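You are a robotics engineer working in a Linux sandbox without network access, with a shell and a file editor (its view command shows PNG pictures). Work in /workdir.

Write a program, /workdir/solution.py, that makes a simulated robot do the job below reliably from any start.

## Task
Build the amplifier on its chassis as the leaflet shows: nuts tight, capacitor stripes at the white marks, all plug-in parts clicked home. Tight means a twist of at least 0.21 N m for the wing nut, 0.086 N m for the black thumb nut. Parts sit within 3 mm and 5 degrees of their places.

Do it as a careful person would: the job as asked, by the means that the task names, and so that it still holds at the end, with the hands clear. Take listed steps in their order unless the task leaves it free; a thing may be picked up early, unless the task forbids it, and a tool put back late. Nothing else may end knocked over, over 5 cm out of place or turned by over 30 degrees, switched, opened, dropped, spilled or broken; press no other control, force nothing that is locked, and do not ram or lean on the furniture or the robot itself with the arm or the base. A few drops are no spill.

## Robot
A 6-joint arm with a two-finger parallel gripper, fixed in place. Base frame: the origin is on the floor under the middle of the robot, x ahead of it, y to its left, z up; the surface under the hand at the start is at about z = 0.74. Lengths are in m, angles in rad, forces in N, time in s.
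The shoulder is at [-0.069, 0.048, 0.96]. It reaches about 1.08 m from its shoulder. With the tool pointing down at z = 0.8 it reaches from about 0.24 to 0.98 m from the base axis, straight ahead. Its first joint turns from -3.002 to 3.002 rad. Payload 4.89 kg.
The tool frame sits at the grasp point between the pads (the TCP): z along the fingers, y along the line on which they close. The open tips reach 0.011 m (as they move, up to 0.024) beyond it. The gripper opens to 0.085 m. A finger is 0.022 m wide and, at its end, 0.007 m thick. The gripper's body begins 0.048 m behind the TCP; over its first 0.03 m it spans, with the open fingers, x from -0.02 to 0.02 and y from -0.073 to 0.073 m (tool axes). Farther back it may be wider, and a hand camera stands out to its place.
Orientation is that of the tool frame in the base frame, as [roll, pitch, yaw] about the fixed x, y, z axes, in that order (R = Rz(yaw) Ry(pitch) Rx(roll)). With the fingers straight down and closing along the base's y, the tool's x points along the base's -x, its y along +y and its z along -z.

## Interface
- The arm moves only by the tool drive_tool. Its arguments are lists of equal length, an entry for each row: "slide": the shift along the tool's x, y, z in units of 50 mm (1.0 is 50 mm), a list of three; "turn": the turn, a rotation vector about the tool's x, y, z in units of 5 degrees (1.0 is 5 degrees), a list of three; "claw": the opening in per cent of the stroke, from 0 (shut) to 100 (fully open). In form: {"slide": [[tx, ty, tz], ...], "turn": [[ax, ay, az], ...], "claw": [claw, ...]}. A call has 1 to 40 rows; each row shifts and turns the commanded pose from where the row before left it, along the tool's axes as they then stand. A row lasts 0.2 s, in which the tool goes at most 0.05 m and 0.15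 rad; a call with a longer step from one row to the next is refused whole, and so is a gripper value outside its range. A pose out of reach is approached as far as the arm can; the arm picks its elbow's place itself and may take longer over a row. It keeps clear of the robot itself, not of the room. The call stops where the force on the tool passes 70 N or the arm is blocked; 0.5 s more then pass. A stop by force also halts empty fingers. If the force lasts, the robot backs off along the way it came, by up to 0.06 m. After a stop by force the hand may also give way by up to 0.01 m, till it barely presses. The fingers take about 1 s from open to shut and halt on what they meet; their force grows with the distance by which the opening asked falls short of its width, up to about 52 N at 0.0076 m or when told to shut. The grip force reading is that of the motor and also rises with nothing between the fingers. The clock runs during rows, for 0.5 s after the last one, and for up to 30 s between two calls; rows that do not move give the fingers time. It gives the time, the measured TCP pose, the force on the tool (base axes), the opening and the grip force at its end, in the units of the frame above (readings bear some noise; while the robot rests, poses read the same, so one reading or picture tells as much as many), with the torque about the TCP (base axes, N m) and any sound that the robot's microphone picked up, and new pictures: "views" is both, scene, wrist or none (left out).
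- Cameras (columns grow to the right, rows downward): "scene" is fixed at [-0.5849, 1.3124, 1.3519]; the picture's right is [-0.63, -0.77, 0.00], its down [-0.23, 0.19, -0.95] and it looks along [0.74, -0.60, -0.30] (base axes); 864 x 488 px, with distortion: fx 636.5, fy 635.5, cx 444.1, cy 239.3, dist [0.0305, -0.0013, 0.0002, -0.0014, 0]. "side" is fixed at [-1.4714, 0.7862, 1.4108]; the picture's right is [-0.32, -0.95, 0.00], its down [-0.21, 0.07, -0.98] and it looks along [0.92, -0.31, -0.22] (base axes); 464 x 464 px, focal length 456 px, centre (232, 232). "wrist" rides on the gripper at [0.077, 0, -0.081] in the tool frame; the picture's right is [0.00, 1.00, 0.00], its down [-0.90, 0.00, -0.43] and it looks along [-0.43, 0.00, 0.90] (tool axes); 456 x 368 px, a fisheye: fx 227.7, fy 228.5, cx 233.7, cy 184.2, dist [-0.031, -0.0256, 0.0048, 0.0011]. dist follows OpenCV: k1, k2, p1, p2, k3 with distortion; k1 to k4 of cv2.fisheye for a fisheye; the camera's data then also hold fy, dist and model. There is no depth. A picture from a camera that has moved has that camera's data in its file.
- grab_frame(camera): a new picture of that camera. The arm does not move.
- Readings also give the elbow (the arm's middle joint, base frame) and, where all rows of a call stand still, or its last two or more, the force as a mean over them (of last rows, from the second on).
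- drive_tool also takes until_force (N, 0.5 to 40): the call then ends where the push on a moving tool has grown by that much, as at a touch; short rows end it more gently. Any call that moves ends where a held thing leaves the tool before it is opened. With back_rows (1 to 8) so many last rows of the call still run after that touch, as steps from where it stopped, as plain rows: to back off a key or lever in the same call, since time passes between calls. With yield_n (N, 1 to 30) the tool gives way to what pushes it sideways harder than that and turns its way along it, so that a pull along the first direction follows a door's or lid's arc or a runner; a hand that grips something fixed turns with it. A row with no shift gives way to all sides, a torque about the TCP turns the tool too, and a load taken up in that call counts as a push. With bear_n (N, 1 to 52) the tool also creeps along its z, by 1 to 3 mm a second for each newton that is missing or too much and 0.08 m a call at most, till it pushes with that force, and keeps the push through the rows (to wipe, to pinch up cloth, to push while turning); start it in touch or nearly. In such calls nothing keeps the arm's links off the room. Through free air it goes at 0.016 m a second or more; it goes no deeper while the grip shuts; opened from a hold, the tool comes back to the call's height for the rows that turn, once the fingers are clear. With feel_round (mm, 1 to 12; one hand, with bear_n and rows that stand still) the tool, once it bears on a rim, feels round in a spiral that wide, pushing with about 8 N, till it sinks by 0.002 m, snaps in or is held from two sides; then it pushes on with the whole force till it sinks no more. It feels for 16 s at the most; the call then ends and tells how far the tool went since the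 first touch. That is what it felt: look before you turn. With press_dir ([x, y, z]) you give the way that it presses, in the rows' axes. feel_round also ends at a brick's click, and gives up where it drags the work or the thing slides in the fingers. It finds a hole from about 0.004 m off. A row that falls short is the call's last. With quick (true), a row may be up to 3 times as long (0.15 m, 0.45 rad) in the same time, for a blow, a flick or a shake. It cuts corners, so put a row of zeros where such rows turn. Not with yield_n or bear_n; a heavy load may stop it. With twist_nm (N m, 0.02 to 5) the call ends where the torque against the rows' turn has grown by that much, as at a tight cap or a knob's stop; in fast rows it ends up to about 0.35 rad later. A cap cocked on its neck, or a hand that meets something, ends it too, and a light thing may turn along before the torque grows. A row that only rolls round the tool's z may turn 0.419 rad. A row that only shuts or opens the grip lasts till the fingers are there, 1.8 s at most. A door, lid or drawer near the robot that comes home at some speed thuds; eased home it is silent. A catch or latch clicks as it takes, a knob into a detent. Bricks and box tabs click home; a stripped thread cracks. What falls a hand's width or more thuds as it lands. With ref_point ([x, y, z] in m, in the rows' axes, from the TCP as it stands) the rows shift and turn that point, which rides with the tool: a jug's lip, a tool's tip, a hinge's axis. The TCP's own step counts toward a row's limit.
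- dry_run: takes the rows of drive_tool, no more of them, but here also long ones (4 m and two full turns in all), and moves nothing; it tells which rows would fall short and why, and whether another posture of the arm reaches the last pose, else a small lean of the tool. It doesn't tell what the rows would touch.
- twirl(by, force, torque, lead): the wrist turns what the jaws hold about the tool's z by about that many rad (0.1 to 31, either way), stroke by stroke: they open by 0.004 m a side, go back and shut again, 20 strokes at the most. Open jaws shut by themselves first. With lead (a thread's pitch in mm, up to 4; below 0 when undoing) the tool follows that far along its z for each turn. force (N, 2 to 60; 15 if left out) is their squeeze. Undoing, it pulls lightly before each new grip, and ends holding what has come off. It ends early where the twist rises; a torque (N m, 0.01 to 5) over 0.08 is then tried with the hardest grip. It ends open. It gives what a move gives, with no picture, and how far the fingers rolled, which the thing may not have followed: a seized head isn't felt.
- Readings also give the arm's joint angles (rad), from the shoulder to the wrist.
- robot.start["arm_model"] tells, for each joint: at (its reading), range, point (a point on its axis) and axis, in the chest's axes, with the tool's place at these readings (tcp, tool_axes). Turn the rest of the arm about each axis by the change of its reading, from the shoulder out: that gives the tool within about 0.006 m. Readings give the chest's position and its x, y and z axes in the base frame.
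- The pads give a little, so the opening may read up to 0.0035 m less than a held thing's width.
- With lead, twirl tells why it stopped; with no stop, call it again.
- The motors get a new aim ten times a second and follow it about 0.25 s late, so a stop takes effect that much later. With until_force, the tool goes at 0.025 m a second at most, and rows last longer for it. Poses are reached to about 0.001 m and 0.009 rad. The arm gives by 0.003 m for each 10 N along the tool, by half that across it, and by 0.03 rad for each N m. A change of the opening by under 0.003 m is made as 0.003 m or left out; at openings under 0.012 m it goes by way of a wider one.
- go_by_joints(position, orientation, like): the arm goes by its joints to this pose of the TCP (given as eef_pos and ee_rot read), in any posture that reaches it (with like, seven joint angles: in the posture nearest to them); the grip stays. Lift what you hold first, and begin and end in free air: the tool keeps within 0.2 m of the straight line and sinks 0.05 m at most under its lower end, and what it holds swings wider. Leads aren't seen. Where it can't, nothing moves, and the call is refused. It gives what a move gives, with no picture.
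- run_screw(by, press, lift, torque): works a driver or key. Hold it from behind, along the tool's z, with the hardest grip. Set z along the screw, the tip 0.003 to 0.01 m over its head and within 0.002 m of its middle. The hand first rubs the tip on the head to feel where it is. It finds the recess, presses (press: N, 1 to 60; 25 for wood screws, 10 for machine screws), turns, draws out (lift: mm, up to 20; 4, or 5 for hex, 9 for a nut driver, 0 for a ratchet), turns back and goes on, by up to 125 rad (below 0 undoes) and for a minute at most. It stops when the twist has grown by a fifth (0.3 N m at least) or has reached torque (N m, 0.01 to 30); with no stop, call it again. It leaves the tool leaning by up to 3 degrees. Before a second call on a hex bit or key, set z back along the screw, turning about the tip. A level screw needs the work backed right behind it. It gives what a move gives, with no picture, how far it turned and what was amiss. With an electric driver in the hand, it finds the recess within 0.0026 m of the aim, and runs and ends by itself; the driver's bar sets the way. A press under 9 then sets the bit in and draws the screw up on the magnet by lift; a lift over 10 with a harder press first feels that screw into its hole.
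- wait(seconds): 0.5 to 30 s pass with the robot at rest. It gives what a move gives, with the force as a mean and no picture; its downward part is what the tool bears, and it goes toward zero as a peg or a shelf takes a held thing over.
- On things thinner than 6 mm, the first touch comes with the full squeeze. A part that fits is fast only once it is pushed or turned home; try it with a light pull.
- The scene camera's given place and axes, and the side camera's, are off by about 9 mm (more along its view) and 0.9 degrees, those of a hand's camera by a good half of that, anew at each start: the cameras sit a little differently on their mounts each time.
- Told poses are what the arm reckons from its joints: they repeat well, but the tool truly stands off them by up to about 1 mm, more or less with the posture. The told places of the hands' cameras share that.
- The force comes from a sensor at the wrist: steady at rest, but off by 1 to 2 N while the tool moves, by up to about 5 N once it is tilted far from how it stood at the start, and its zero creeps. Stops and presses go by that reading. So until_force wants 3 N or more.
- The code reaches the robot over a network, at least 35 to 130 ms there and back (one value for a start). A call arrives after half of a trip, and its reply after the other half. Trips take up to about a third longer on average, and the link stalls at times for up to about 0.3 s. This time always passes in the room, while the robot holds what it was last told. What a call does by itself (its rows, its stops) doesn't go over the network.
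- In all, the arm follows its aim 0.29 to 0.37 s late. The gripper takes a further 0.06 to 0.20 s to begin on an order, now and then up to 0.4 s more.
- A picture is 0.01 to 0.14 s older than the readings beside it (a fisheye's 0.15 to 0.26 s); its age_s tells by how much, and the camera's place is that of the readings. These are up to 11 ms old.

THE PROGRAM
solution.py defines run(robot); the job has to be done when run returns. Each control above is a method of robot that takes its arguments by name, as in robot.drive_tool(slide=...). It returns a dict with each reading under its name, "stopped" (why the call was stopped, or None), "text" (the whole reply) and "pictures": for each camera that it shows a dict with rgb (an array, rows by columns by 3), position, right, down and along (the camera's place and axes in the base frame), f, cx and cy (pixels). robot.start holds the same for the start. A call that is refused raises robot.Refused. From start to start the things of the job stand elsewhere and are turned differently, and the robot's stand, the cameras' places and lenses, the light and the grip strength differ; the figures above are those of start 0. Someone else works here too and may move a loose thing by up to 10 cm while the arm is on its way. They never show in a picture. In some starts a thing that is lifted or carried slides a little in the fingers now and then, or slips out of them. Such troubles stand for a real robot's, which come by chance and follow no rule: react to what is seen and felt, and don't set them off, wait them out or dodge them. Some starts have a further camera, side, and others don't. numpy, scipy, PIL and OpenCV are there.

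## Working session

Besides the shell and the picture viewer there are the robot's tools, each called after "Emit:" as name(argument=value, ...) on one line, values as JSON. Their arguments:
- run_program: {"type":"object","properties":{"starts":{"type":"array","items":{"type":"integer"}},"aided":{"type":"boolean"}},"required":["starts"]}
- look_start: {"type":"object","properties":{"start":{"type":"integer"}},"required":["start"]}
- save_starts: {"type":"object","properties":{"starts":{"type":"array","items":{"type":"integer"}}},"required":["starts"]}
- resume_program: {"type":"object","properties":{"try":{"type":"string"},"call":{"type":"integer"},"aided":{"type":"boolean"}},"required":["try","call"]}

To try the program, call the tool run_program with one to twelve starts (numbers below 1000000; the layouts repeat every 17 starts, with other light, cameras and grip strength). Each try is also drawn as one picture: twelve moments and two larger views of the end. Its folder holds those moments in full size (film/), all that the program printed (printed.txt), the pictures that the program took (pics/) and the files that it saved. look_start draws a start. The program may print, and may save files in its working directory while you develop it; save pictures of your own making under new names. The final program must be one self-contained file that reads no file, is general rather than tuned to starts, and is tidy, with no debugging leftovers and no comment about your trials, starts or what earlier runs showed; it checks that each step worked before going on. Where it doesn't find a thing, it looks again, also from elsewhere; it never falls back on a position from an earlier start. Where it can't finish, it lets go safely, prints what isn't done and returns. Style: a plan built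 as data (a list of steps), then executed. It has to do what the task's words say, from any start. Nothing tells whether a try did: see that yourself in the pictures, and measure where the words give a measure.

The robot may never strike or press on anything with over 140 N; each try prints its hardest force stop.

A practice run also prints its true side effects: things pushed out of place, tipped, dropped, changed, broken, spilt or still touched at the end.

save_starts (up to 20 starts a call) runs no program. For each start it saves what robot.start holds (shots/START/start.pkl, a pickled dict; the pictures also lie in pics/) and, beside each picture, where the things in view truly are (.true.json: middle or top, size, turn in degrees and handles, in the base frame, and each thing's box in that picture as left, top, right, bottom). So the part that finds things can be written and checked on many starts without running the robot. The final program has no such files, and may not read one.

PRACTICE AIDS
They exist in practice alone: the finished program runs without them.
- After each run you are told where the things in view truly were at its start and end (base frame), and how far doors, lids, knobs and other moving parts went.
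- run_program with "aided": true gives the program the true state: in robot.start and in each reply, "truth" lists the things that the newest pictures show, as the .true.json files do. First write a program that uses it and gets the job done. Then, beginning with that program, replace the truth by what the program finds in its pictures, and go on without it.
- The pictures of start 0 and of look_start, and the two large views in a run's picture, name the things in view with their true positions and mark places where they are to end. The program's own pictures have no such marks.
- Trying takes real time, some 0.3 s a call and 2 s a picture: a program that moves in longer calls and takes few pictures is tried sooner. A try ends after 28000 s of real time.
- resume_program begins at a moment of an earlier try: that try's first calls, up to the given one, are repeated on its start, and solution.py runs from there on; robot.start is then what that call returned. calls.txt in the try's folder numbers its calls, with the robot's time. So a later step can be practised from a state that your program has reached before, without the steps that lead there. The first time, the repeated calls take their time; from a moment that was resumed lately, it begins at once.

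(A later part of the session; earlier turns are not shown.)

```bash
cd /workdir && ls -la . src dev && wc -l src/*.py dev/*.py && cat src/p00_head.py src/p05_hand.py
```

```text
.:
total 44
drwxr-xr-x  9 agent agent 4096 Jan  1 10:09 .
drwxr-xr-x 22 root  root  4096 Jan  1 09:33 ..
drwxr-xr-x  2 agent agent 4096 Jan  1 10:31 data
drwxr-xr-x  3 agent agent 4096 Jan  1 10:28 dev
drwxr-xr-x  2 agent agent 4096 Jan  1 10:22 pics
drwxr-xr-x 29 agent agent 4096 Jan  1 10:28 runs
drwxr-xr-x 19 agent agent 4096 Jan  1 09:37 shots
-rw-r--r--  1 agent agent  780 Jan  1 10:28 solution.py
drwxr-xr-x  2 agent agent 4096 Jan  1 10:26 src
drwxr-xr-x  3 agent agent 4096 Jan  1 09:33 start0

dev:
total 2296
drwxr-xr-x 3 agent agent    4096 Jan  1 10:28 .
drwxr-xr-x 9 agent agent    4096 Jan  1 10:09 ..
drwxr-xr-x 2 agent agent    4096 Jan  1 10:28 __pycache__
-rw-r--r-- 1 agent agent    1157 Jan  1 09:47 ba.py
-rw-r--r-- 1 agent agent    1767 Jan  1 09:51 board0.pkl
-rw-r--r-- 1 agent agent     855 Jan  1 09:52 ch0.pkl
-rw-r--r-- 1 agent agent    1599 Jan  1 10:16 exp.py
-rw-r--r-- 1 agent agent    5898 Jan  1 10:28 exp2.py
-rw-r--r-- 1 agent agent    1749 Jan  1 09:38 geo.py
-rw-r--r-- 1 agent agent     662 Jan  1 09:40 leaf.py
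-rw-r--r-- 1 agent agent    6048 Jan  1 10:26 lib.py
-rw-r--r-- 1 agent agent    1950 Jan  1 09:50 m_board.py
-rw-r--r-- 1 agent agent    1444 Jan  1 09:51 m_ch.py
-rw-r--r-- 1 agent agent    2057 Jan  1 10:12 m_fix.py
-rw-r--r-- 1 agent agent    3877 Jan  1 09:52 m_parts.py
-rw-r--r-- 1 agent agent    1691 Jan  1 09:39 mot.py
-rw-r--r-- 1 agent agent    1836 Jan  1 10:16 paints.py
-rw-r--r-- 1 agent agent     637 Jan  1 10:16 paints2.py
-rw-r--r-- 1 agent agent     185 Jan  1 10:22 par.sh
-rw-r--r-- 1 agent agent   50557 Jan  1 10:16 poses.pkl
-rw-r--r-- 1 agent agent 2179898 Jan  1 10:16 samples.pkl
-rw-r--r-- 1 agent agent     878 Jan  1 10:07 survey.py
-rw-r--r-- 1 agent agent     374 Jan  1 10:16 t.py
-rw-r--r-- 1 agent agent    2295 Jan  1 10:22 t_find.py
-rw-r--r-- 1 agent agent    1663 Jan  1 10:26 t_plan.py
-rw-r--r-- 1 agent agent     890 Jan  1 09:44 v1.py
-rw-r--r-- 1 agent agent     240 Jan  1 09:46 v2.py
-rw-r--r-- 1 agent agent     786 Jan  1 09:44 view.py

src:
total 88
drwxr-xr-x 2 agent agent  4096 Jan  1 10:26 .
drwxr-xr-x 9 agent agent  4096 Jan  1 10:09 ..
-rw-r--r-- 1 agent agent  1743 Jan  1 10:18 p00_head.py
-rw-r--r-- 1 agent agent  2220 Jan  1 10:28 p05_hand.py
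-rw-r--r-- 1 agent agent  8234 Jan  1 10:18 p10_solid.py
-rw-r--r-- 1 agent agent 13558 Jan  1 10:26 p20_fit.py
-rw-r--r-- 1 agent agent  7398 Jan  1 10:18 p30_models.py
-rw-r--r-- 1 agent agent  6970 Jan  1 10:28 p40_arm.py
-rw-r--r-- 1 agent agent 12502 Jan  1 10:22 p50_find.py
-rw-r--r-- 1 agent agent 11311 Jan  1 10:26 p60_world.py
    76 src/p00_head.py
    49 src/p05_hand.py
   173 src/p10_solid.py
   272 src/p20_fit.py
   139 src/p30_models.py
   140 src/p40_arm.py
   232 src/p50_find.py
   225 src/p60_world.py
    22 dev/ba.py
    28 dev/exp.py
    72 dev/exp2.py
    33 dev/geo.py
    13 dev/leaf.py
    80 dev/lib.py
    29 dev/m_board.py
    23 dev/m_ch.py
    31 dev/m_fix.py
    49 dev/m_parts.py
    34 dev/mot.py
    33 dev/paints.py
    11 dev/paints2.py
    15 dev/survey.py
     8 dev/t.py
    30 dev/t_find.py
    22 dev/t_plan.py
    14 dev/v1.py
     4 dev/v2.py
    15 dev/view.py
  1872 total
"""Builds the stereo amplifier on its chassis, in the order of its leaflet.

Every part has a small solid model. The models are fitted to the hand camera's pictures to find
the parts, and they serve to plan grips and ways that are free. The job is the list PLAN.
"""
import itertools
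import math
from dataclasses import dataclass, field

import cv2
import numpy as np
from scipy.spatial.transform import Rotation

MM = 0.001
DEG = math.pi / 180
X, Y, Z = np.eye(3)
BENCH_HEIGHT = 0.74
HIGH = 1.06


# ---------------------------------------------------------------- poses (4 x 4 matrices)

def shift(x=0.0, y=0.0, z=0.0):
    pose = np.eye(4)
    pose[:3, 3] = x, y, z
    return pose


def turn(vector):
    pose = np.eye(4)
    pose[:3, :3] = Rotation.from_rotvec(vector).as_matrix()
    return pose


def nudge(six):
    """The pose for a shift (three numbers) and a rotation vector (three more)."""
    return shift(*six[:3]) @ turn(six[3:])


def as_six(pose):
    return np.r_[pose[:3, 3], Rotation.from_matrix(pose[:3, :3]).as_rotvec()]


def inverse(pose):
    back = np.eye(4)
    back[:3, :3] = pose[:3, :3].T
    back[:3, 3] = -pose[:3, 3] @ pose[:3, :3]
    return back


def carry(pose, points):
    return np.asarray(points) @ pose[:3, :3].T + pose[:3, 3]


def place_of(pose):
    return pose[:3, 3]


def turned_about(pose, point, vector):
    return shift(*point) @ turn(vector) @ shift(*-np.asarray(point)) @ pose


def heading(vector):
    return math.atan2(vector[1], vector[0])


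def length(vector):
    return float(np.linalg.norm(vector))


def unit(vectors):
    return vectors / np.maximum(np.linalg.norm(vectors, axis=-1, keepdims=True), 1e-12)


def wrapped(angle):
    return (angle + math.pi) % math.tau - math.pi
# ---------------------------------------------------------------- the gripper's shape

STROKE = 0.085
FINGER_LINK = 0.05715
CAMERA_IN_TOOL = shift(0.0774, 0.0, -0.0814) @ turn(-25.5 * DEG * Y) @ turn(90 * DEG * Z)


def link_angle(gap):
    return math.asin(gap / 2 / FINGER_LINK - 0.096)


def tip_depth(gap):
    """How far the finger tips reach beyond the TCP at this opening."""
    return 0.011 + FINGER_LINK * (math.cos(link_angle(gap)) - math.cos(link_angle(STROKE)))


def finger_solids(gap):
    tip, half = tip_depth(gap) / MM, gap / 2 / MM
    return [Solid('hand', size, span, (0, side * (half + size[1] / 2)))
            for side in (-1, 1)
            for size, span in (((22, 7.5), (tip - 38, tip)), ((16, 13), (tip - 38, tip - 14)),
                               ((28, 32), (tip - 80, tip - 40)))]


def finger_points(gap):
    """Points on both fingers' skin, and the room that each of them wants."""
    tip, half = tip_depth(gap) / MM, gap / 2 / MM
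    points = []
    for back, wide, thick, room, count in (
            (0, 11, 7.5, 0.4, 7), (2, 11, 7.5, 0.4, 3), (4, 11, 7.5, 0.4, 3), (6, 11, 8, 0.4, 3),
            (9, 11, 9, 0.6, 5), (14, 11, 13, 0.8, 5), (22, 11, 13, 1, 3), (30, 11, 14, 1, 3),
            (40, 14, 31, 1, 5), (52, 19, 33, 3, 3), (68, 19, 36, 3, 3)):
        points += [(x * wide, side * (half + y * thick), tip - back, room)
                   for x in np.linspace(-1, 1, count) for side in (-1, 1)
                   for y in ((0, 0.33, 0.67, 1) if back in (0, 40) else (0, 1))]
    return np.array(points) * MM


# Balls (x, y, z, radius) that hold the gripper's body and the camera, with room to spare.
HAND_BALLS = np.array([(0, y, -68, 25) for y in (-45, -22, 0, 22, 45)]
                      + [(0, 0, z, 44) for z in (-105, -135, -165, -195)]
                      + [(84, 0, -92, 25), (58, 0, -106, 20), (-30, 0, -95, 26)]) * MM


def finger_balls(gap):
    """Balls that hold the fingers on their way through the air."""
    tip, half = tip_depth(gap) / MM, gap / 2 / MM
    return np.array([(0, side * (half + out), tip - back, radius) for side in (-1, 1) for back, out, radius
                     in ((4, 4, 16), (22, 7, 18), (48, 16, 27), (72, 18, 29))]) * MM
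```

```bash
cd /workdir && cat src/p10_solid.py src/p20_fit.py
```

```text
# ---------------------------------------------------------------- solid models

# Colour under neutral light, and how far highlights may stray from it.
PAINTS = {
    'bench': ((182, 156, 118), 8), 'hand': ((40, 37, 33), 15), 'wood': ((140, 108, 72), 7),
    'chassis': ((96, 105, 111), 14), 'brass': ((110, 92, 42), 20), 'steel': ((148, 146, 140), 42),
    'black': ((48, 45, 41), 13), 'white': ((196, 190, 176), 22), 'grey': ((118, 114, 108), 20),
    'green': ((45, 96, 57), 11), 'blue': ((55, 82, 136), 26), 'navy': ((54, 51, 53), 17),
    'red': ((122, 48, 41), 19), 'yellow': ((192, 156, 55), 22), 'orange': ((165, 88, 40), 18),
    'fins': ((126, 124, 118), 36), 'gold': ((160, 130, 55), 12), 'paper': ((205, 200, 192), 15),
}
PAINT_NAMES = list(PAINTS)
COLOURS = np.array([colour for colour, _ in PAINTS.values()], float)
GLOSS = np.array([gloss for _, gloss in PAINTS.values()], float)
BENCH, HAND, WOOD, BLACK = (PAINT_NAMES.index(name) for name in ('bench', 'hand', 'wood', 'black'))


class Circle:
    def __init__(self, radius):
        self.radius = radius
        self.corners = radius * np.array([[math.cos(a), math.sin(a)]
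                                          for a in np.arange(12) * math.tau / 12])

    def crossing(self, start, ways):
        """Where rays enter and leave, with the normal and the number of the side at the entry."""
        a, b = np.maximum((ways ** 2).sum(1), 1e-12), ways @ start
        square = b * b - a * (start @ start - self.radius ** 2)
        root = np.sqrt(np.maximum(square, 0))
        enter = np.where(square > 0, (-b - root) / a, 1e3)
        leave = np.where(square > 0, (-b + root) / a, -1e3)
        normal = (start + ways * enter[:, None]) / self.radius
        return enter, leave, normal, np.zeros(len(ways), int)

    def rim(self, spacing):
        count = max(8, int(math.tau * self.radius / spacing))
        angles = (np.arange(count) + 0.5) * math.tau / count
        out = np.c_[np.cos(angles), np.sin(angles)]
        return self.radius * out, out @ [[0, 1], [-1, 0]]

    def uprights(self, eye):
        spread = math.acos(min(1.0, self.radius / max(length(eye), 1e-9)))
        angles = heading(eye) + np.array([-spread, spread])
        return self.radius * np.c_[np.cos(angles), np.sin(angles)]

    def distance(self, points):
        return np.hypot(points[:, 0], points[:, 1]) - self.radius


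class Polygon:
    """Convex, with its corners counter-clockwise."""

    def __init__(self, corners):
        self.corners = np.array(corners, float)
        self.sides = np.roll(self.corners, -1, 0) - self.corners
        self.normals = unit(self.sides) @ [[0, -1], [1, 0]]
        self.offsets = (self.normals * self.corners).sum(1)

    def crossing(self, start, ways):
        slope = ways @ self.normals.T
        t = (self.offsets - self.normals @ start) / np.where(np.abs(slope) < 1e-9, 1e-9, slope)
        entries = np.where(slope <= -1e-9, t, -1e3)
        side = entries.argmax(1)
        return entries.max(1), np.where(slope > -1e-9, t, 1e3).min(1), self.normals[side], side

    def rim(self, spacing):
        points, ways = [], []
        for corner, side in zip(self.corners, self.sides):
            count = max(1, int(length(side) / spacing))
            points.append(corner + np.outer((np.arange(count) + 0.5) / count, side))
            ways.append(np.tile(unit(side), (count, 1)))
        return np.vstack(points), np.vstack(ways)

    def uprights(self, eye):
        return self.corners

    def distance(self, points):
        return (points @ self.normals.T - self.offsets).max(1)


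def outline(size):
    """From millimetres: a diameter, a rectangle's two sides, or a list of corners."""
    if np.ndim(size) == 0:
        return Circle(size * MM / 2)
    if np.ndim(size) == 1:
        return Polygon(np.array([[-1, -1], [1, -1], [1, 1], [-1, 1]]) * size * MM / 2)
    return Polygon(np.array(size) * MM)


class Solid:
    """An outline drawn out along one axis from span[0] to span[1] (mm), perhaps with a bore."""

    def __init__(self, paint, size, span, at=(0, 0), bore=None, axis=2, sharp=True):
        self.paint = PAINT_NAMES.index(paint)
        self.outline = outline(size)
        self.bore = None if bore is None else outline(bore)
        self.low, self.high = span[0] * MM, span[1] * MM
        self.axes = np.roll(np.eye(3), 2 - axis, 0)
        self.origin = np.array([at[0], at[1], 0]) * MM
        self.sharp = sharp
        self.corners = self.outward(self.drawn_out(self.outline.corners, (self.low, self.high)))
        self.middle = (self.corners.min(0) + self.corners.max(0)) / 2
        self.radius = np.linalg.norm(self.corners - self.middle, axis=1).max() * 1.04

    @staticmethod
    def drawn_out(points, heights):
        return np.vstack([np.c_[points, np.full(len(points), h)] for h in heights])

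    def inward(self, points):
        return points @ self.axes.T - self.origin

    def outward(self, points):
        return (points + self.origin) @ self.axes

    def cast(self, eye, ways):
        """For each ray: the depth of its hit (inf for none), the normal and the face's number."""
        start, ways = self.inward(eye), ways @ self.axes.T
        rise = np.where(np.abs(ways[:, 2]) < 1e-9, 1e-9, ways[:, 2])
        ends = np.array([(self.low - start[2]) / rise, (self.high - start[2]) / rise])
        enter, leave, normal, side = self.outline.crossing(start[:2], ways[:, :2])
        on_end = ends.min(0) > enter
        depth, leave = np.maximum(enter, ends.min(0)), np.minimum(leave, ends.max(0))
        normal = np.where(on_end[:, None], np.outer(-np.sign(rise), Z), np.c_[normal, 0 * rise])
        face = np.where(on_end, 0, 2 + side)
        if self.bore is not None:
            first, last, _, _ = self.bore.crossing(start[:2], ways[:, :2])
            inside = (first <= depth) & (depth < last)
            depth, face = np.where(inside, last, depth), np.where(inside, 1, face)
            normal[inside] = 0
        return np.where((depth < leave) & (depth > 0), depth, np.inf), normal @ self.axes, face

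    def edges(self, eye, spacing):
        """Points on the edges that may show from the eye, and the edges' directions."""
        points, ways = [], []
        for shape in filter(None, (self.outline, self.bore)):
            rim, along = shape.rim(spacing)
            points.append(self.drawn_out(rim, (self.low, self.high)))
            ways.append(self.drawn_out(along, (0, 0)))
        count = int((self.high - self.low) / spacing)
        if count:
            heights = self.low + (np.arange(count) + 0.5) / count * (self.high - self.low)
            points.append(self.drawn_out(self.outline.uprights(self.inward(eye)[:2]), heights))
            ways.append(np.tile(Z, (len(points[-1]), 1)))
        return self.outward(np.vstack(points)), np.vstack(ways) @ self.axes

    def distance(self, points):
        local = self.inward(points)
        across = self.outline.distance(local[:, :2])
        if self.bore is not None:
            across = np.maximum(across, -self.bore.distance(local[:, :2]))
        along = np.maximum(self.low - local[:, 2], local[:, 2] - self.high)
        return (np.hypot(np.maximum(across, 0), np.maximum(along, 0))
                + np.minimum(np.maximum(across, along), 0))


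def trace(scene, eye, ways):
    """Casts rays into a list of (solids, pose): depth, paint, face number and normal of each."""
    depth = np.full(len(ways), np.inf)
    paint, face = np.full(len(ways), BENCH), np.zeros(len(ways), int)
    normal = np.tile(Z, (len(ways), 1))
    number = 0
    for solids, pose in scene:
        start, local = carry(inverse(pose), eye), ways @ pose[:3, :3]
        for solid in solids:
            number += 16
            towards = solid.middle - start
            near = np.flatnonzero((local @ towards) ** 2 > towards @ towards - solid.radius ** 2)
            if len(near):
                t, out, side = solid.cast(start, local[near])
                first = t < depth[near] - 1e-6
                hit = near[first]
                depth[hit], paint[hit], face[hit] = t[first], solid.paint, number + side[first]
                normal[hit] = out[first] @ pose[:3, :3].T
    return depth, paint, face, normal
# ---------------------------------------------------------------- pictures

class Lens:
    """What all pictures of the hand camera share: how far it sits off its told place."""

    def __init__(self):
        self.error = np.eye(4)
        self.blur = 0.8


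class View:
    """A picture of the hand camera."""

    def __init__(self, picture, lens, gap):
        self.lens, self.gap = lens, gap
        self.raw = np.asarray(picture['rgb'])
        self.focal = np.array([picture['f'], picture.get('fy', picture['f'])])
        self.centre = np.array([picture['cx'], picture['cy']])
        self.bend = np.r_[np.asarray(picture['dist'])[3::-1], 1.0]
        axes = np.array([picture[name] for name in ('right', 'down', 'along')], float).T
        self.told = shift(*picture['position'])
        self.told[:3, :3] = Rotation.from_matrix(axes).as_matrix()
        self.tool = self.told @ inverse(CAMERA_IN_TOOL)
        self.tint = self.bench_colour() / COLOURS[BENCH]
        self.images, self.paints = {}, None

    def bench_colour(self):
        """How the lit wood of the bench comes out in this picture."""
        colours = cv2.blur(self.raw, (3, 3))[:260:3, ::3].reshape(-1, 3) + 1.0
        red, green, blue = colours.T
        wood = colours[(red > 60) & (np.abs(green / red - 0.85) < 0.13)
                       & (np.abs(blue / green - 0.76) < 0.16)]
        if len(wood) < 100:
            return COLOURS[BENCH]
        return np.median(wood[wood[:, 0] > 0.9 * np.median(wood[:, 0])], axis=0)

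    @property
    def pose(self):
        return self.told @ self.lens.error

    @property
    def eye(self):
        return place_of(self.pose)

    def image(self, scale=1):
        """The picture in neutral light, smoothed for reading it at every scale-th pixel."""
        if scale not in self.images:
            sigma = math.hypot(0.45, 0.8 * math.sqrt(scale ** 2 - 1))
            self.images[scale] = cv2.GaussianBlur(np.float32(self.raw / self.tint), (0, 0), sigma)
        return self.images[scale]

    def project(self, local):
        radius = np.hypot(local[..., 0], local[..., 1])
        angle = np.arctan2(radius, local[..., 2])
        bent = angle * np.polyval(self.bend, np.minimum(angle, 1.4) ** 2) / np.maximum(radius, 1e-9)
        return self.centre + self.focal * local[..., :2] * bent[..., None]

    def pixels(self, points):
        return self.project(carry(inverse(self.pose), points))

    def rays(self, pixels):
        flat = (pixels - self.centre) / self.focal
        bent = angle = np.maximum(np.linalg.norm(flat, axis=-1, keepdims=True), 1e-9)
        for _ in range(6):
            angle = bent / np.polyval(self.bend, np.minimum(angle, 1.4) ** 2)
        return np.concatenate([flat / bent * np.sin(angle), np.cos(angle)], -1) @ self.pose[:3, :3].T

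    def on_level(self, pixels, height):
        ways = self.rays(np.asarray(pixels, float))
        return self.eye + ways * (height - self.eye[2]) / np.minimum(ways[..., 2:], -1e-3)

    def shows(self, pixels, margin=5):
        """Which pixels lie in the lens's circle and clear of the gripper's body."""
        rows, columns = self.raw.shape[:2]
        u, v = pixels[..., 0], pixels[..., 1]
        aside = np.abs(u - self.centre[0])
        return ((np.minimum(u, v) > margin) & (u < columns - margin) & (v < rows - 45 - margin)
                & (np.linalg.norm(pixels - self.centre, axis=-1) < 0.96 * self.focal[0] - margin)
                & ((v < 268 - margin) | (aside < 1050 * self.gap - 5)))

    def sample(self, pixels, scale=1):
        grid = pixels.astype(np.float32)
        return cv2.remap(self.image(scale), grid[..., 0], grid[..., 1], cv2.INTER_CUBIC,
                         borderMode=cv2.BORDER_REPLICATE)


# ---------------------------------------------------------------- fitting models to pictures

TAPS = np.arange(-3.0, 3.1)
FINE_TAPS = np.arange(-4.75, 4.8, 0.5)
GRAIN = 3.0


def shaded(paint, normal):
    return COLOURS[paint] * (0.68 + 0.32 * np.maximum(normal[..., 2:], 0))


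class Edges:
    """How well a view bears out a model's edges, for each shift across each of them.

    The colours across an edge are taken as a Gaussian process around the model's colours, which
    lets every face vary in shade and gloss. The evidence is its odds against an arbitrary picture.
    """

    def __init__(self, view, solids, pose, around=(), scale=1, reach=3, spacing=3.5, spread=1):
        self.view = view
        eye = view.eye
        step = spacing * scale * length(place_of(pose) - eye) / view.focal[0]
        found = [s.edges(carry(inverse(pose), eye), step) for s in solids if s.sharp]
        points, ways = np.vstack([f[0] for f in found]), np.vstack([f[1] for f in found])
        self.step, self.all_points = step, points
        world = carry(pose, points)
        pixels = view.pixels(world)
        along = view.pixels(carry(pose, points + ways * MM)) - pixels
        across = unit(along) @ [[0, 1], [-1, 0]]
        scene = [(solids, pose), (finger_solids(view.gap), view.tool), *around]
        far = np.linalg.norm(world - eye, axis=1)
        keep = np.flatnonzero(view.shows(pixels) & (np.linalg.norm(along, axis=1) * far > 0.07))
        keep = keep[trace(scene, eye, unit(world[keep] - eye))[0] > far[keep] - 0.3 * MM]
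        taps = pixels[keep, None] + across[keep, None] * FINE_TAPS[:, None] * scale
        _, paint, face, normal = trace(scene, eye, view.rays(taps.reshape(-1, 2)))
        paint, face = paint.reshape(-1, len(FINE_TAPS)), face.reshape(-1, len(FINE_TAPS))
        colour = shaded(paint, normal.reshape(*paint.shape, 3))
        half = len(FINE_TAPS) // 2
        good = (face[:, half - 1] != face[:, half]) & ~(paint[:, 3:-3] == HAND).any(1)
        self.kept = keep = keep[good]
        self.points, self.pixels, self.across = points[keep], pixels[keep], across[keep]
        self.shifts = np.arange(-reach, reach + 0.1, 0.5) * scale
        self.scale = scale
        self.evidence = np.zeros((0, len(self.shifts)))
        if len(keep):
            self.evidence = self.weigh(colour[good], paint[good], face[good], reach, spread)

    def weigh(self, colour, paint, face, reach, spread):
        blur = np.exp(-0.5 * ((TAPS[:, None] - FINE_TAPS) / (self.view.lens.blur * spread)) ** 2)
        blur /= blur.sum(1, keepdims=True)
        apart = np.abs(FINE_TAPS[:, None] - FINE_TAPS)
        alike = (face[:, :, None] == face[:, None, :]) * np.exp(-0.5 * (apart / 12) ** 2)
        size = 3 * len(TAPS)
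        cover = np.eye(size) * GRAIN ** 2 + np.kron(blur @ alike @ blur.T, np.eye(3) * 7 ** 2)
        for change in (0.3 * colour, np.repeat(GLOSS[paint][..., None], 3, -1)):
            effect = np.einsum('tf,nfc->ntcf', blur, change).reshape(len(colour), size, -1)
            cover += effect @ alike @ effect.transpose(0, 2, 1)
        anything = np.eye(size) * GRAIN ** 2 + np.kron(blur @ np.exp(-apart / 25) @ blur.T,
                                                       55 ** 2 + np.eye(3) * 22 ** 2)
        offsets = np.arange(TAPS[0] - reach, TAPS[-1] + reach + 0.1, 0.5) * self.scale
        line = self.view.sample(self.pixels[:, None] + self.across[:, None] * offsets[:, None],
                                self.scale)
        windows = np.arange(len(self.shifts))[:, None] + 2 * np.arange(len(TAPS))
        seen = line[:, windows].reshape(len(colour), len(self.shifts), size)

        def likelihood(error, covariance):
            misfit = ((error @ np.linalg.inv(covariance)) * error).sum(-1)
            return (-0.5 * (8 + size) * np.log1p(misfit / 8)
                    - 0.5 * np.linalg.slogdet(covariance)[1][..., None])

        expected = (blur @ colour).reshape(len(colour), 1, size)
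        return (likelihood(seen - expected, cover)
                - likelihood(seen - np.tile(0.7 * COLOURS[BENCH], len(TAPS)), anything))

    def support(self, shifts):
        """The bounded evidence of every edge point at these shifts (points along the last axis)."""
        index = np.rint((shifts - self.shifts[0]) / (0.5 * self.scale)).astype(int)
        index = np.clip(index, 0, len(self.shifts) - 1)
        return np.tanh(self.evidence / 8)[np.arange(len(self.evidence)), index]

    def score(self):
        return float(self.support(np.zeros(len(self.evidence))).sum() / (len(self.evidence) + 3))

    def best_slide(self):
        """The shift of the whole model in the picture that fits best, and its score."""
        steps = self.shifts[::2]
        slides = np.array([s for s in itertools.product(steps, steps) if length(s) <= steps[-1]])
        scores = self.support(slides @ self.across.T).sum(1) / (len(self.evidence) + 3)
        return slides[scores.argmax()], float(scores.max())

    def matches(self, predicted, slack):
        """The likeliest shift of each edge point near the predicted one, and its weight."""
        rows = np.arange(len(self.evidence))
        pull = 0.5 * ((self.shifts - predicted[:, None]) / (slack * self.scale)) ** 2
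        best = np.clip((self.evidence - pull).argmax(1), 1, len(self.shifts) - 2)
        before, peak, after = (self.evidence[rows, best + k] for k in (-1, 0, 1))
        bend = np.maximum(2 * peak - before - after, 1e-6)
        within = np.clip((after - before) / (2 * bend), -1, 1)
        weight = bend / (bend + 1.5) / (1 + np.exp(-np.clip(peak / 2, -20, 20)))
        return self.shifts[best] + within * 0.5 * self.scale, weight * (np.abs(within) < 1)

    def predicted(self, camera_from_model):
        moved = self.view.project(carry(camera_from_model, self.points)) - self.pixels
        return (moved * self.across).sum(1)


def settle(edge_sets, poses_for, leeway, values=None):
    """The values for which poses_for(values), one pose of the model in each view's camera frame,
    fits the edges best. leeway is how far each value is expected to lie from zero."""
    leeway = np.asarray(leeway, float)
    values = np.zeros(len(leeway)) if values is None else values

    def predict(trial):
        return [e.predicted(pose) for e, pose in zip(edge_sets, poses_for(trial))]

    scale = np.concatenate([np.full(len(e.points), e.scale) for e in edge_sets])
    base = np.concatenate(predict(values))
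    slopes = np.array([(np.concatenate(predict(values + 1e-5 * axis)) - base) / 1e-5
                       for axis in np.eye(len(values))]).T / scale[:, None]
    for slack in (2.0, 1.2, 0.8, 0.5, 0.4, 0.4):
        predicted = predict(values)
        found = [e.matches(p, slack) for e, p in zip(edge_sets, predicted)]
        error = (np.concatenate([f[0] for f in found]) - np.concatenate(predicted)) / scale
        weight = np.concatenate([f[1] for f in found]) / (1 + (error / slack) ** 2) / 0.6 ** 2
        normal = slopes.T @ (slopes * weight[:, None]) + np.diag(leeway ** -2)
        values = values + np.linalg.solve(normal, slopes.T @ (weight * error) - values / leeway ** 2)
    return values


def moved(pose, values, pivot, axes=np.eye(3)):
    """The pose, shifted and turned about a point by six values along some axes."""
    return shift(*axes @ values[:3]) @ turned_about(pose, pivot, axes @ values[3:])


def middle_of(solids):
    corners = np.vstack([solid.corners for solid in solids])
    return (corners.min(0) + corners.max(0)) / 2


ON_LEVEL = (0.01, 0.01, 1e-6, 1e-6, 1e-6, 0.3)
COARSE_TO_FINE = ((2, 3), (1, 3), (1, 2))


def fit_pose(views, solids, pose, leeway=ON_LEVEL, around=(), stages=COARSE_TO_FINE, axes=np.eye(3)):
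    """The pose near the given one that fits the views best, and its score from -1 to 1."""
    pivot, values = carry(pose, middle_of(solids)), np.zeros(6)

    def poses_for(trial):
        return [inverse(view.pose) @ moved(pose, trial, pivot, axes) for view in views]

    for scale, reach in stages:
        edges = [Edges(view, solids, moved(pose, values, pivot, axes), around, scale, reach)
                 for view in views]
        values = settle(edges, poses_for, leeway, values)
    support = np.concatenate([e.support(e.predicted(p)) for e, p in zip(edges, poses_for(values))])
    return moved(pose, values, pivot, axes), float(support.sum() / (len(support) + 3))


def slid_into_place(view, solids, pose, around=(), scale=2, reach=5):
    """The pose after the level shift that fits the view best, and its score."""
    slide, score = Edges(view, solids, pose, around, scale, reach, spacing=2.5).best_slide()
    middle = carry(pose, middle_of(solids))
    return shift(*view.on_level(view.pixels(middle) + slide, middle[2]) - middle) @ pose, score


def fit_lens(lens, sightings):
    """Finds where the camera truly sits from (views, solids, pose) of things that stand still.

    Returns the things' poses.
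    """
    poses = [pose for _, _, pose in sightings]
    leeway = [0.005] * 3 + [0.02] * 3 + [0.01, 0.01, 0.005, 0.003, 0.003, 0.1] * len(poses)
    pairs = [(k, view) for k, (views, _, _) in enumerate(sightings) for view in views]
    for scale, reach in ((2, 4), (1.5, 3), (1, 3), (1, 2)):
        def things(trial):
            return [moved(pose, trial[6 * k + 6:6 * k + 12], place_of(pose))
                    for k, pose in enumerate(poses)]

        def poses_for(trial):
            placed, error = things(trial), lens.error @ nudge(trial[:6])
            return [inverse(view.told @ error) @ placed[k] for k, view in pairs]

        values = settle([Edges(view, sightings[k][1], poses[k], (), scale, reach, spacing=5)
                         for k, view in pairs], poses_for, leeway)
        poses, lens.error = things(values), lens.error @ nudge(values[:6])
    return poses
```

```bash
cd /workdir && cat src/p30_models.py src/p40_arm.py
```

```text
# ---------------------------------------------------------------- the kit (millimetres)

UPRIGHT, INVERTED = np.eye(4), turn(math.pi * X)
X_UP, X_DOWN = turn(-90 * DEG * Y), turn(90 * DEG * Y)
Y_UP, Y_DOWN = turn(90 * DEG * X), turn(-90 * DEG * X)
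SPINS = 24


class Grip:
    """Two opposite faces of a part: the axis through them, their distance and their extent."""

    def __init__(self, axis, width, corner, opposite):
        self.axis, self.width = axis, width * MM
        steps = [np.linspace(a, b, 1 if a == b else 7) for a, b in zip(corner, opposite)]
        self.patch = np.array(list(itertools.product(*steps))) * MM


@dataclass(eq=False)
class Kind:
    """A part's frame has its origin under its middle and z along the way it is put on.

    colours: the paints to look out for; twins: how many turns about z leave it the same; two_ended: so does turning it over;
    cylinder: it can be gripped from all round; stances: the ways it can rest on the bench.
    """
    name: str
    colours: str
    solids: list
    grips: list = ()
    stances: tuple = (UPRIGHT,)
    twins: int = 1
    two_ended: bool = False
    cylinder: bool = False

    def __post_init__(self):
        self.corners = np.vstack([solid.corners for solid in self.solids])
        self.middle = (self.corners.min(0) + self.corners.max(0)) / 2
        self.radius = np.linalg.norm(self.corners - self.middle, axis=1).max()

    def middle_at(self, pose):
        return carry(pose, self.middle)

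    def lowest(self, pose):
        return carry(pose, self.corners)[:, 2].min()

    def highest(self, pose):
        return carry(pose, self.corners)[:, 2].max()

    def resting(self, orientation, place, level):
        """The pose with this orientation whose middle is over a place and that rests on a level."""
        pose = shift(*-self.middle_at(orientation)) @ orientation
        return shift(place[0], place[1], level - self.lowest(pose)) @ pose

    def same_as(self, pose):
        """All poses in which the part fills the same place."""
        ends = [pose] + [pose @ turned_about(UPRIGHT, self.middle, math.pi * X)] * self.two_ended
        return [end @ turn(k * math.tau / self.twins * Z) for end in ends for k in range(self.twins)]


DARK, PALE = 'black navy', 'steel grey white fins paper chassis'
STUDS = [(x, y) for x in (-96, 96) for y in (-61, 61)]
BOARD_X, BOLT_X = 47, -118
WING_OUTLINE = np.array([(1.2, 5), (8.7, 5), (15.8, 11), (15.6, 16), (6, 16)])
STRIPE = [(6, -3), (11.9, -4.2), (12.8, 0), (11.9, 4.2), (6, 3)]
POTS = (-20, 5, 30)

CHASSIS = Kind('chassis', 'chassis', [
    Solid('chassis', (323, 163), (4, 8), sharp=False),
    Solid('chassis', (324, 3), (4, 39.5), (0, 80.5)),
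    Solid('chassis', (324, 3), (4, 17.5), (0, -80.5)),
    *[Solid('chassis', (3, 158), (4, 17.5), (x, 0)) for x in (-160.5, 160.5)],
    *[Solid('brass', 9.4, (8, 20), (BOARD_X + x, y)) for x, y in STUDS],
    *[Solid('steel', 3.5, (20, 28), (BOARD_X + x, y)) for x, y in STUDS],
    Solid('steel', 4.2, (8, 53), (BOLT_X, 0)),
    *[Solid(paint, 9.8, (82, 94), (27.6, 50 + 24 * k), axis=1)
      for k, paint in enumerate(('red', 'black', 'red', 'black'))]])
PAD = Kind('rubber pad', DARK, [Solid('black', 56, (0, 4), bore=6.3)],
           [Grip(Y, 56, (0, 0, 0), (0, 0, 4))], twins=SPINS, two_ended=True, cylinder=True)
RING = Kind('ring transformer', 'orange red', [
    Solid('orange', 57.5, (2.5, 27.5), bore=10), Solid('black', 22.8, (0, 30.3), bore=7.5)],
    [Grip(Y, 57.5, (0, 0, 8), (0, 0, 22))], twins=SPINS, two_ended=True, cylinder=True)
DISC = Kind('clamp disc', PALE, [Solid('steel', 48, (0, 4), bore=6.2)],
            [Grip(Y, 48, (0, 0, 0), (0, 0, 4))], twins=SPINS, two_ended=True, cylinder=True)
WING_NUT = Kind('wing nut', PALE, [
    Solid('steel', 12, (0, 9), bore=4), Solid('steel', WING_OUTLINE, (-1.75, 1.75), axis=1),
    Solid('steel', WING_OUTLINE[::-1] * (1, -1), (-1.75, 1.75), axis=1)],
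    [Grip(X, 32, (0, 0, 6), (0, 0, 15.5))], (Y_UP, UPRIGHT, INVERTED), twins=2)
BOARD = Kind('main board', 'green', [
    Solid('green', (210, 140), (0, 2)),
    *[Solid('black', 32, (2, 10), (-15, y), bore=26) for y in (-40, 40)],
    *[Solid('white', (5, 10), (2, 10), (3, y)) for y in (-40, 40)],
    Solid('fins', (20, 12), (2, 26), (-15, 0)),
    Solid('black', (36, 20), (2, 8), (-66, 28), bore=(30, 14)),
    Solid('black', (38, 38), (2, 5), (-66, -30)),
    *[Solid('steel', (6, 2.8), (5, 12.5), (-66 + x, -30 + y + side))
      for x in (-13, 13) for y in (-11, 11) for side in (-5.1, 5.1)],
    *[Solid('white', (10, 48), (2, 10), (x, 30), bore=(3, 41)) for x in (30, 68)],
    *[Solid('white', (15, 29), (2, 7), (x, -34), bore=(9, 23)) for x in (22, 74)]],
    [Grip(Y, 12, (-25, 0, 10), (-5, 0, 26)), Grip(X, 20, (-15, -6, 10), (-15, 6, 26))])
THUMB_NUT = Kind('thumb nut', DARK, [
    Solid('black', 9.2, (0, 8.2), bore=4), Solid('black', 16, (8.2, 20), bore=4)],
    [Grip(Y, 16, (0, 0, 8.5), (0, 0, 20))], (X_UP, UPRIGHT, INVERTED), twins=SPINS, cylinder=True)
FUSE = Kind('fuse', PALE, [
    Solid('white', 5.6, (6.5, 25.5)), Solid('steel', 6.2, (0, 6.5)), Solid('steel', 6.2, (25.5, 32))],
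    [Grip(Z, 32, (-2, -2, 16), (2, 2, 16))], (X_UP,), twins=SPINS, two_ended=True, cylinder=True)
RELAY = Kind('relay', 'blue', [Solid('black', (29, 13), (0, 4)), Solid('blue', (29, 13), (4, 27))],
             [Grip(X, 29, (0, -6, 8), (0, 6, 27)), Grip(Y, 13, (-10, 0, 8), (10, 0, 27))],
             (Y_UP, UPRIGHT, X_UP, INVERTED), twins=2)
COVER = Kind('fuse cover', 'yellow gold', [Solid('yellow', (45, 45), (0, 19))],
             [Grip(Y, 45, (-10, 0, 4), (10, 0, 19))], twins=4)
CAPACITOR = Kind('capacitor', f'{DARK} {PALE}', [
    Solid('navy', 24.8, (0, 40)), Solid('white', STRIPE, (2.5, 40.2))],
    [Grip(Y, 25, (0, 0, 10), (0, 0, 40))], (X_UP, UPRIGHT, INVERTED), cylinder=True)
CARD = Kind('amplifier card', f'red gold {PALE}', [
    Solid('gold', (1.8, 40), (0, 8)), Solid('red', (1.8, 50), (8, 44)),
    Solid('fins', (12.5, 38), (16, 43), (7.15, 0))],
    [Grip(Y, 38, (2, 0, 17), (13, 0, 42))], (X_UP, X_DOWN))
CONTROL = Kind('control board', 'blue', [
    Solid('blue', (80, 30), (9, 11)), Solid('yellow', (7, 22), (11, 21), (-35, 0)),
    *[Solid('black', (8, 22), (0, 9), (x, 0)) for x in (-26, 26)],
    *[Solid('steel', (13, 13), (11, 18.4), (x, 0)) for x in POTS],
    *[Solid('steel', 6, (18.4, 31), (x, 0)) for x in POTS]],
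    [Grip(Y, 13, (-1, 0, 12.5), (11, 0, 18.4))])
GREY_KNOB, ORANGE_KNOB = (
    Kind(f'{paint} knob', colours, [Solid(paint, 15.6, (0, 16))], [Grip(Y, 16, (0, 0, 2), (0, 0, 12))],
         (UPRIGHT, X_UP), twins=SPINS, cylinder=True) 
    for paint, colours in (('grey', f'navy {PALE}'), ('orange', 'orange red')))

DISC_REST = Kind('disc rest', 'wood', [
    Solid('wood', (60, 140), (0, 7)), *[Solid('wood', 20, (7, 20), (0, y)) for y in (-43, 43)]],
    twins=2)
FUSE_REST = Kind('fuse rest', 'wood', [
    Solid('wood', (40, 60), (0, 6)),
    *[Solid('wood', (6, 3), (6, 13.5), (x, y + side))
      for x in (-13, 13) for y in (-16, 16) for side in (-5.3, 5.3)]], twins=2)
CARD_RACK = Kind('card rack', 'wood', [
    Solid('wood', (90, 64), (0, 8)),
    *[Solid('wood', (9.6, 48.5), (8, 16), (x, 0), bore=(3, 42)) for x in (-27.5, 17.5)],
    *[Solid('wood', (6, 24), (8, 24), (x, 0)) for x in (-19.7, 25.3)]])
LEAFLET = Kind('leaflet', 'paper', [Solid('paper', [(0, 0), (190, 0), (146, 265)], (-212, 212), axis=0)])
# ---------------------------------------------------------------- the arm

STRAIGHT_DOWN = np.diag([-1.0, 1.0, -1.0, 1.0])
AIM_STEP = np.array([0.6 * MM] * 3 + [0.006] * 3)


def pointing_down(point, yaw, lean=0.0):
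    """The tool at a point, its camera behind it as seen along yaw, its tips leaning forward."""
    return shift(*point) @ turn(yaw * Z) @ STRAIGHT_DOWN @ turn(-lean * Y)


class Kinematics:
    """The six joints, elbow up, with the lengths of the robot's own arm model."""

    def __init__(self, start):
        model = start['arm_model']
        points, axes = np.array(model['point']), np.array(model['axis'])
        side = axes[1]
        flat = points - np.outer(points @ side, side)
        self.base = points[0] + start['chest position']
        self.upper, self.fore = length(flat[3] - flat[1]), length(flat[4] - flat[3])
        self.elbow_aside, self.aside = (points[[3, 5]] - points[0]) @ side
        self.wrist = (points[6] - points[5]) @ -axes[5]
        self.hand = (np.array(model['tcp']) - points[5]) @ axes[6]
        self.limits = np.array([r for r in model['range'] if r[0] < r[1]])

    def joints(self, pose, spare=0.03):
        """The joint angles for a pose of the tool, or None where it is out of reach."""
        along = pose[:3, 2]
        centre = place_of(pose) - self.hand * along - self.base
        if length(centre[:2]) < self.aside + 0.1:
            return None
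        first = heading(centre) - math.asin(self.aside / length(centre[:2]))
        out = np.array([math.cos(first), math.sin(first), 0])
        side = np.cross(Z, out)
        axis = unit(np.cross(along, side))
        root = centre - self.wrist * axis
        far, high = root @ out, root[2]
        cosine = (far ** 2 + high ** 2 - self.upper ** 2 - self.fore ** 2) / (2 * self.upper * self.fore)
        if abs(cosine) > 0.985:
            return None
        third = math.acos(cosine)
        second = math.atan2(far, high) - math.atan2(self.fore * math.sin(third),
                                                    self.upper + self.fore * cosine)
        angles = np.array([first, second, third, second + third + math.atan2(axis[2], axis @ out),
                           math.acos(np.clip(along @ side, -1, 1)),
                           math.atan2(along @ np.cross(pose[:3, 0], axis), -axis @ pose[:3, 0])])
        inside = (angles > self.limits[:, 0] + spare) & (angles < self.limits[:, 1] - spare)
        return angles if inside.all() else None

    def chain(self, angles):
        """The elbow, the forearm's end, both wrist joints, and the tool's pose."""
        first, second, third, fourth, fifth, sixth = angles
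        out = np.array([math.cos(first), math.sin(first), 0])
        side = np.cross(Z, out)
        elbow = (self.base + self.elbow_aside * side
                 + self.upper * (math.sin(second) * out + math.cos(second) * Z))
        end = elbow + self.fore * (math.sin(second + third) * out + math.cos(second + third) * Z)
        root = end + (self.aside - self.elbow_aside) * side
        pitch = fourth - second - third
        axis = math.cos(pitch) * out + math.sin(pitch) * Z
        centre = root + self.wrist * axis
        along = math.cos(fifth) * side + math.sin(fifth) * np.cross(side, axis)
        across = -math.cos(sixth) * axis - math.sin(sixth) * np.cross(along, axis)
        pose = shift(*(centre + self.hand * along))
        pose[:3, :3] = np.array([across, np.cross(along, across), along]).T
        return np.array([elbow, end, root, centre]), pose

    def raised(self, angles, height):
        """The posture after lifting the tool from the shoulder, if the height is above zero."""
        swing = max(0, height) / length((self.chain(angles)[0][2] - self.base)[:2])
        return angles - swing * np.array([0, 1, 0, 1, 0, 0])

    @staticmethod
    def between(first, last, per_row=1):
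        """Postures on the way from one to another, so many for each row that it takes."""
        rows = 1 + int(np.abs((last - first) / [0.045, 0.045, 0.08, 0.12, 0.12, 0.12]).max())
        return np.linspace(first, last, rows * per_row + 1)[1:]


class Arm:
    """Drives the tool through poses in the base frame and keeps the newest readings."""

    def __init__(self, robot):
        self.robot = robot
        self.kinematics = Kinematics(robot.start)
        self.lens = Lens()
        self.heard = ''
        self.note(robot.start)
        self.aim = self.pose
        self.claw = min(100.0, 100 * self.gap / STROKE)

    def note(self, reply):
        self.reply = reply
        self.pose = shift(*reply['eef_pos'])
        self.pose[:3, :3] = Rotation.from_euler('xyz', reply['ee_rot']).as_matrix()
        self.gap = reply['finger_gap']
        self.force = np.array(reply.get('mean force', reply['ft_force']))
        self.stopped = reply['stopped']

    def follow(self, poses, pace=0.045, rest=0, loaded=False, **options):
        """Goes through the poses by at most pace per row, then rests for some rows.

        Returns whether it got through. The rows count from the commanded pose, which the tool
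        follows only to a step; unless it is loaded, the readings correct what is known of it.
        """
        rows, last = [], self.aim
        for pose in poses:
            move = as_six(inverse(last) @ pose)
            count = 1 + int(max(length(move[:3]) / pace, length(move[3:]) / (3.1 * pace)))
            stations = [last @ nudge(move * k / count) for k in range(count + 1)]
            rows += [as_six(inverse(a) @ b) for a, b in zip(stations, stations[1:])]
            last = pose
        rows = np.array(rows + [np.zeros(6)] * rest)
        for first in range(0, len(rows), 40):
            some = rows[first:first + 40]
            self.note(self.robot.drive_tool(slide=(some[:, :3] / 0.05).tolist(),
                                            turn=(some[:, 3:] / (5 * DEG)).tolist(),
                                            claw=[self.claw] * len(some), views='none', **options))
            if self.stopped:
                self.aim = self.pose
                return False
        self.aim = self.pose if 'bear_n' in options or 'yield_n' in options else last
        if rest and not loaded:
            self.aim = self.pose @ nudge(np.clip(as_six(inverse(self.pose) @ self.aim),
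                                                 -AIM_STEP, AIM_STEP))
        return True

    def go_exactly(self, pose):
        """A short way through the air by the joints, which the rows' steps do not blur."""
        angles = Rotation.from_matrix(pose[:3, :3]).as_euler('xyz')
        self.note(self.robot.go_by_joints(position=place_of(pose).tolist(), orientation=angles.tolist()))
        self.aim = pose

    def grip(self, gap):
        self.claw = float(np.clip(100 * gap / STROKE, 0, 100))
        self.follow([], rest=1, loaded=True)

    def look(self):
        return View(self.robot.grab_frame(camera='wrist')['pictures']['wrist'], self.lens, self.gap)
```

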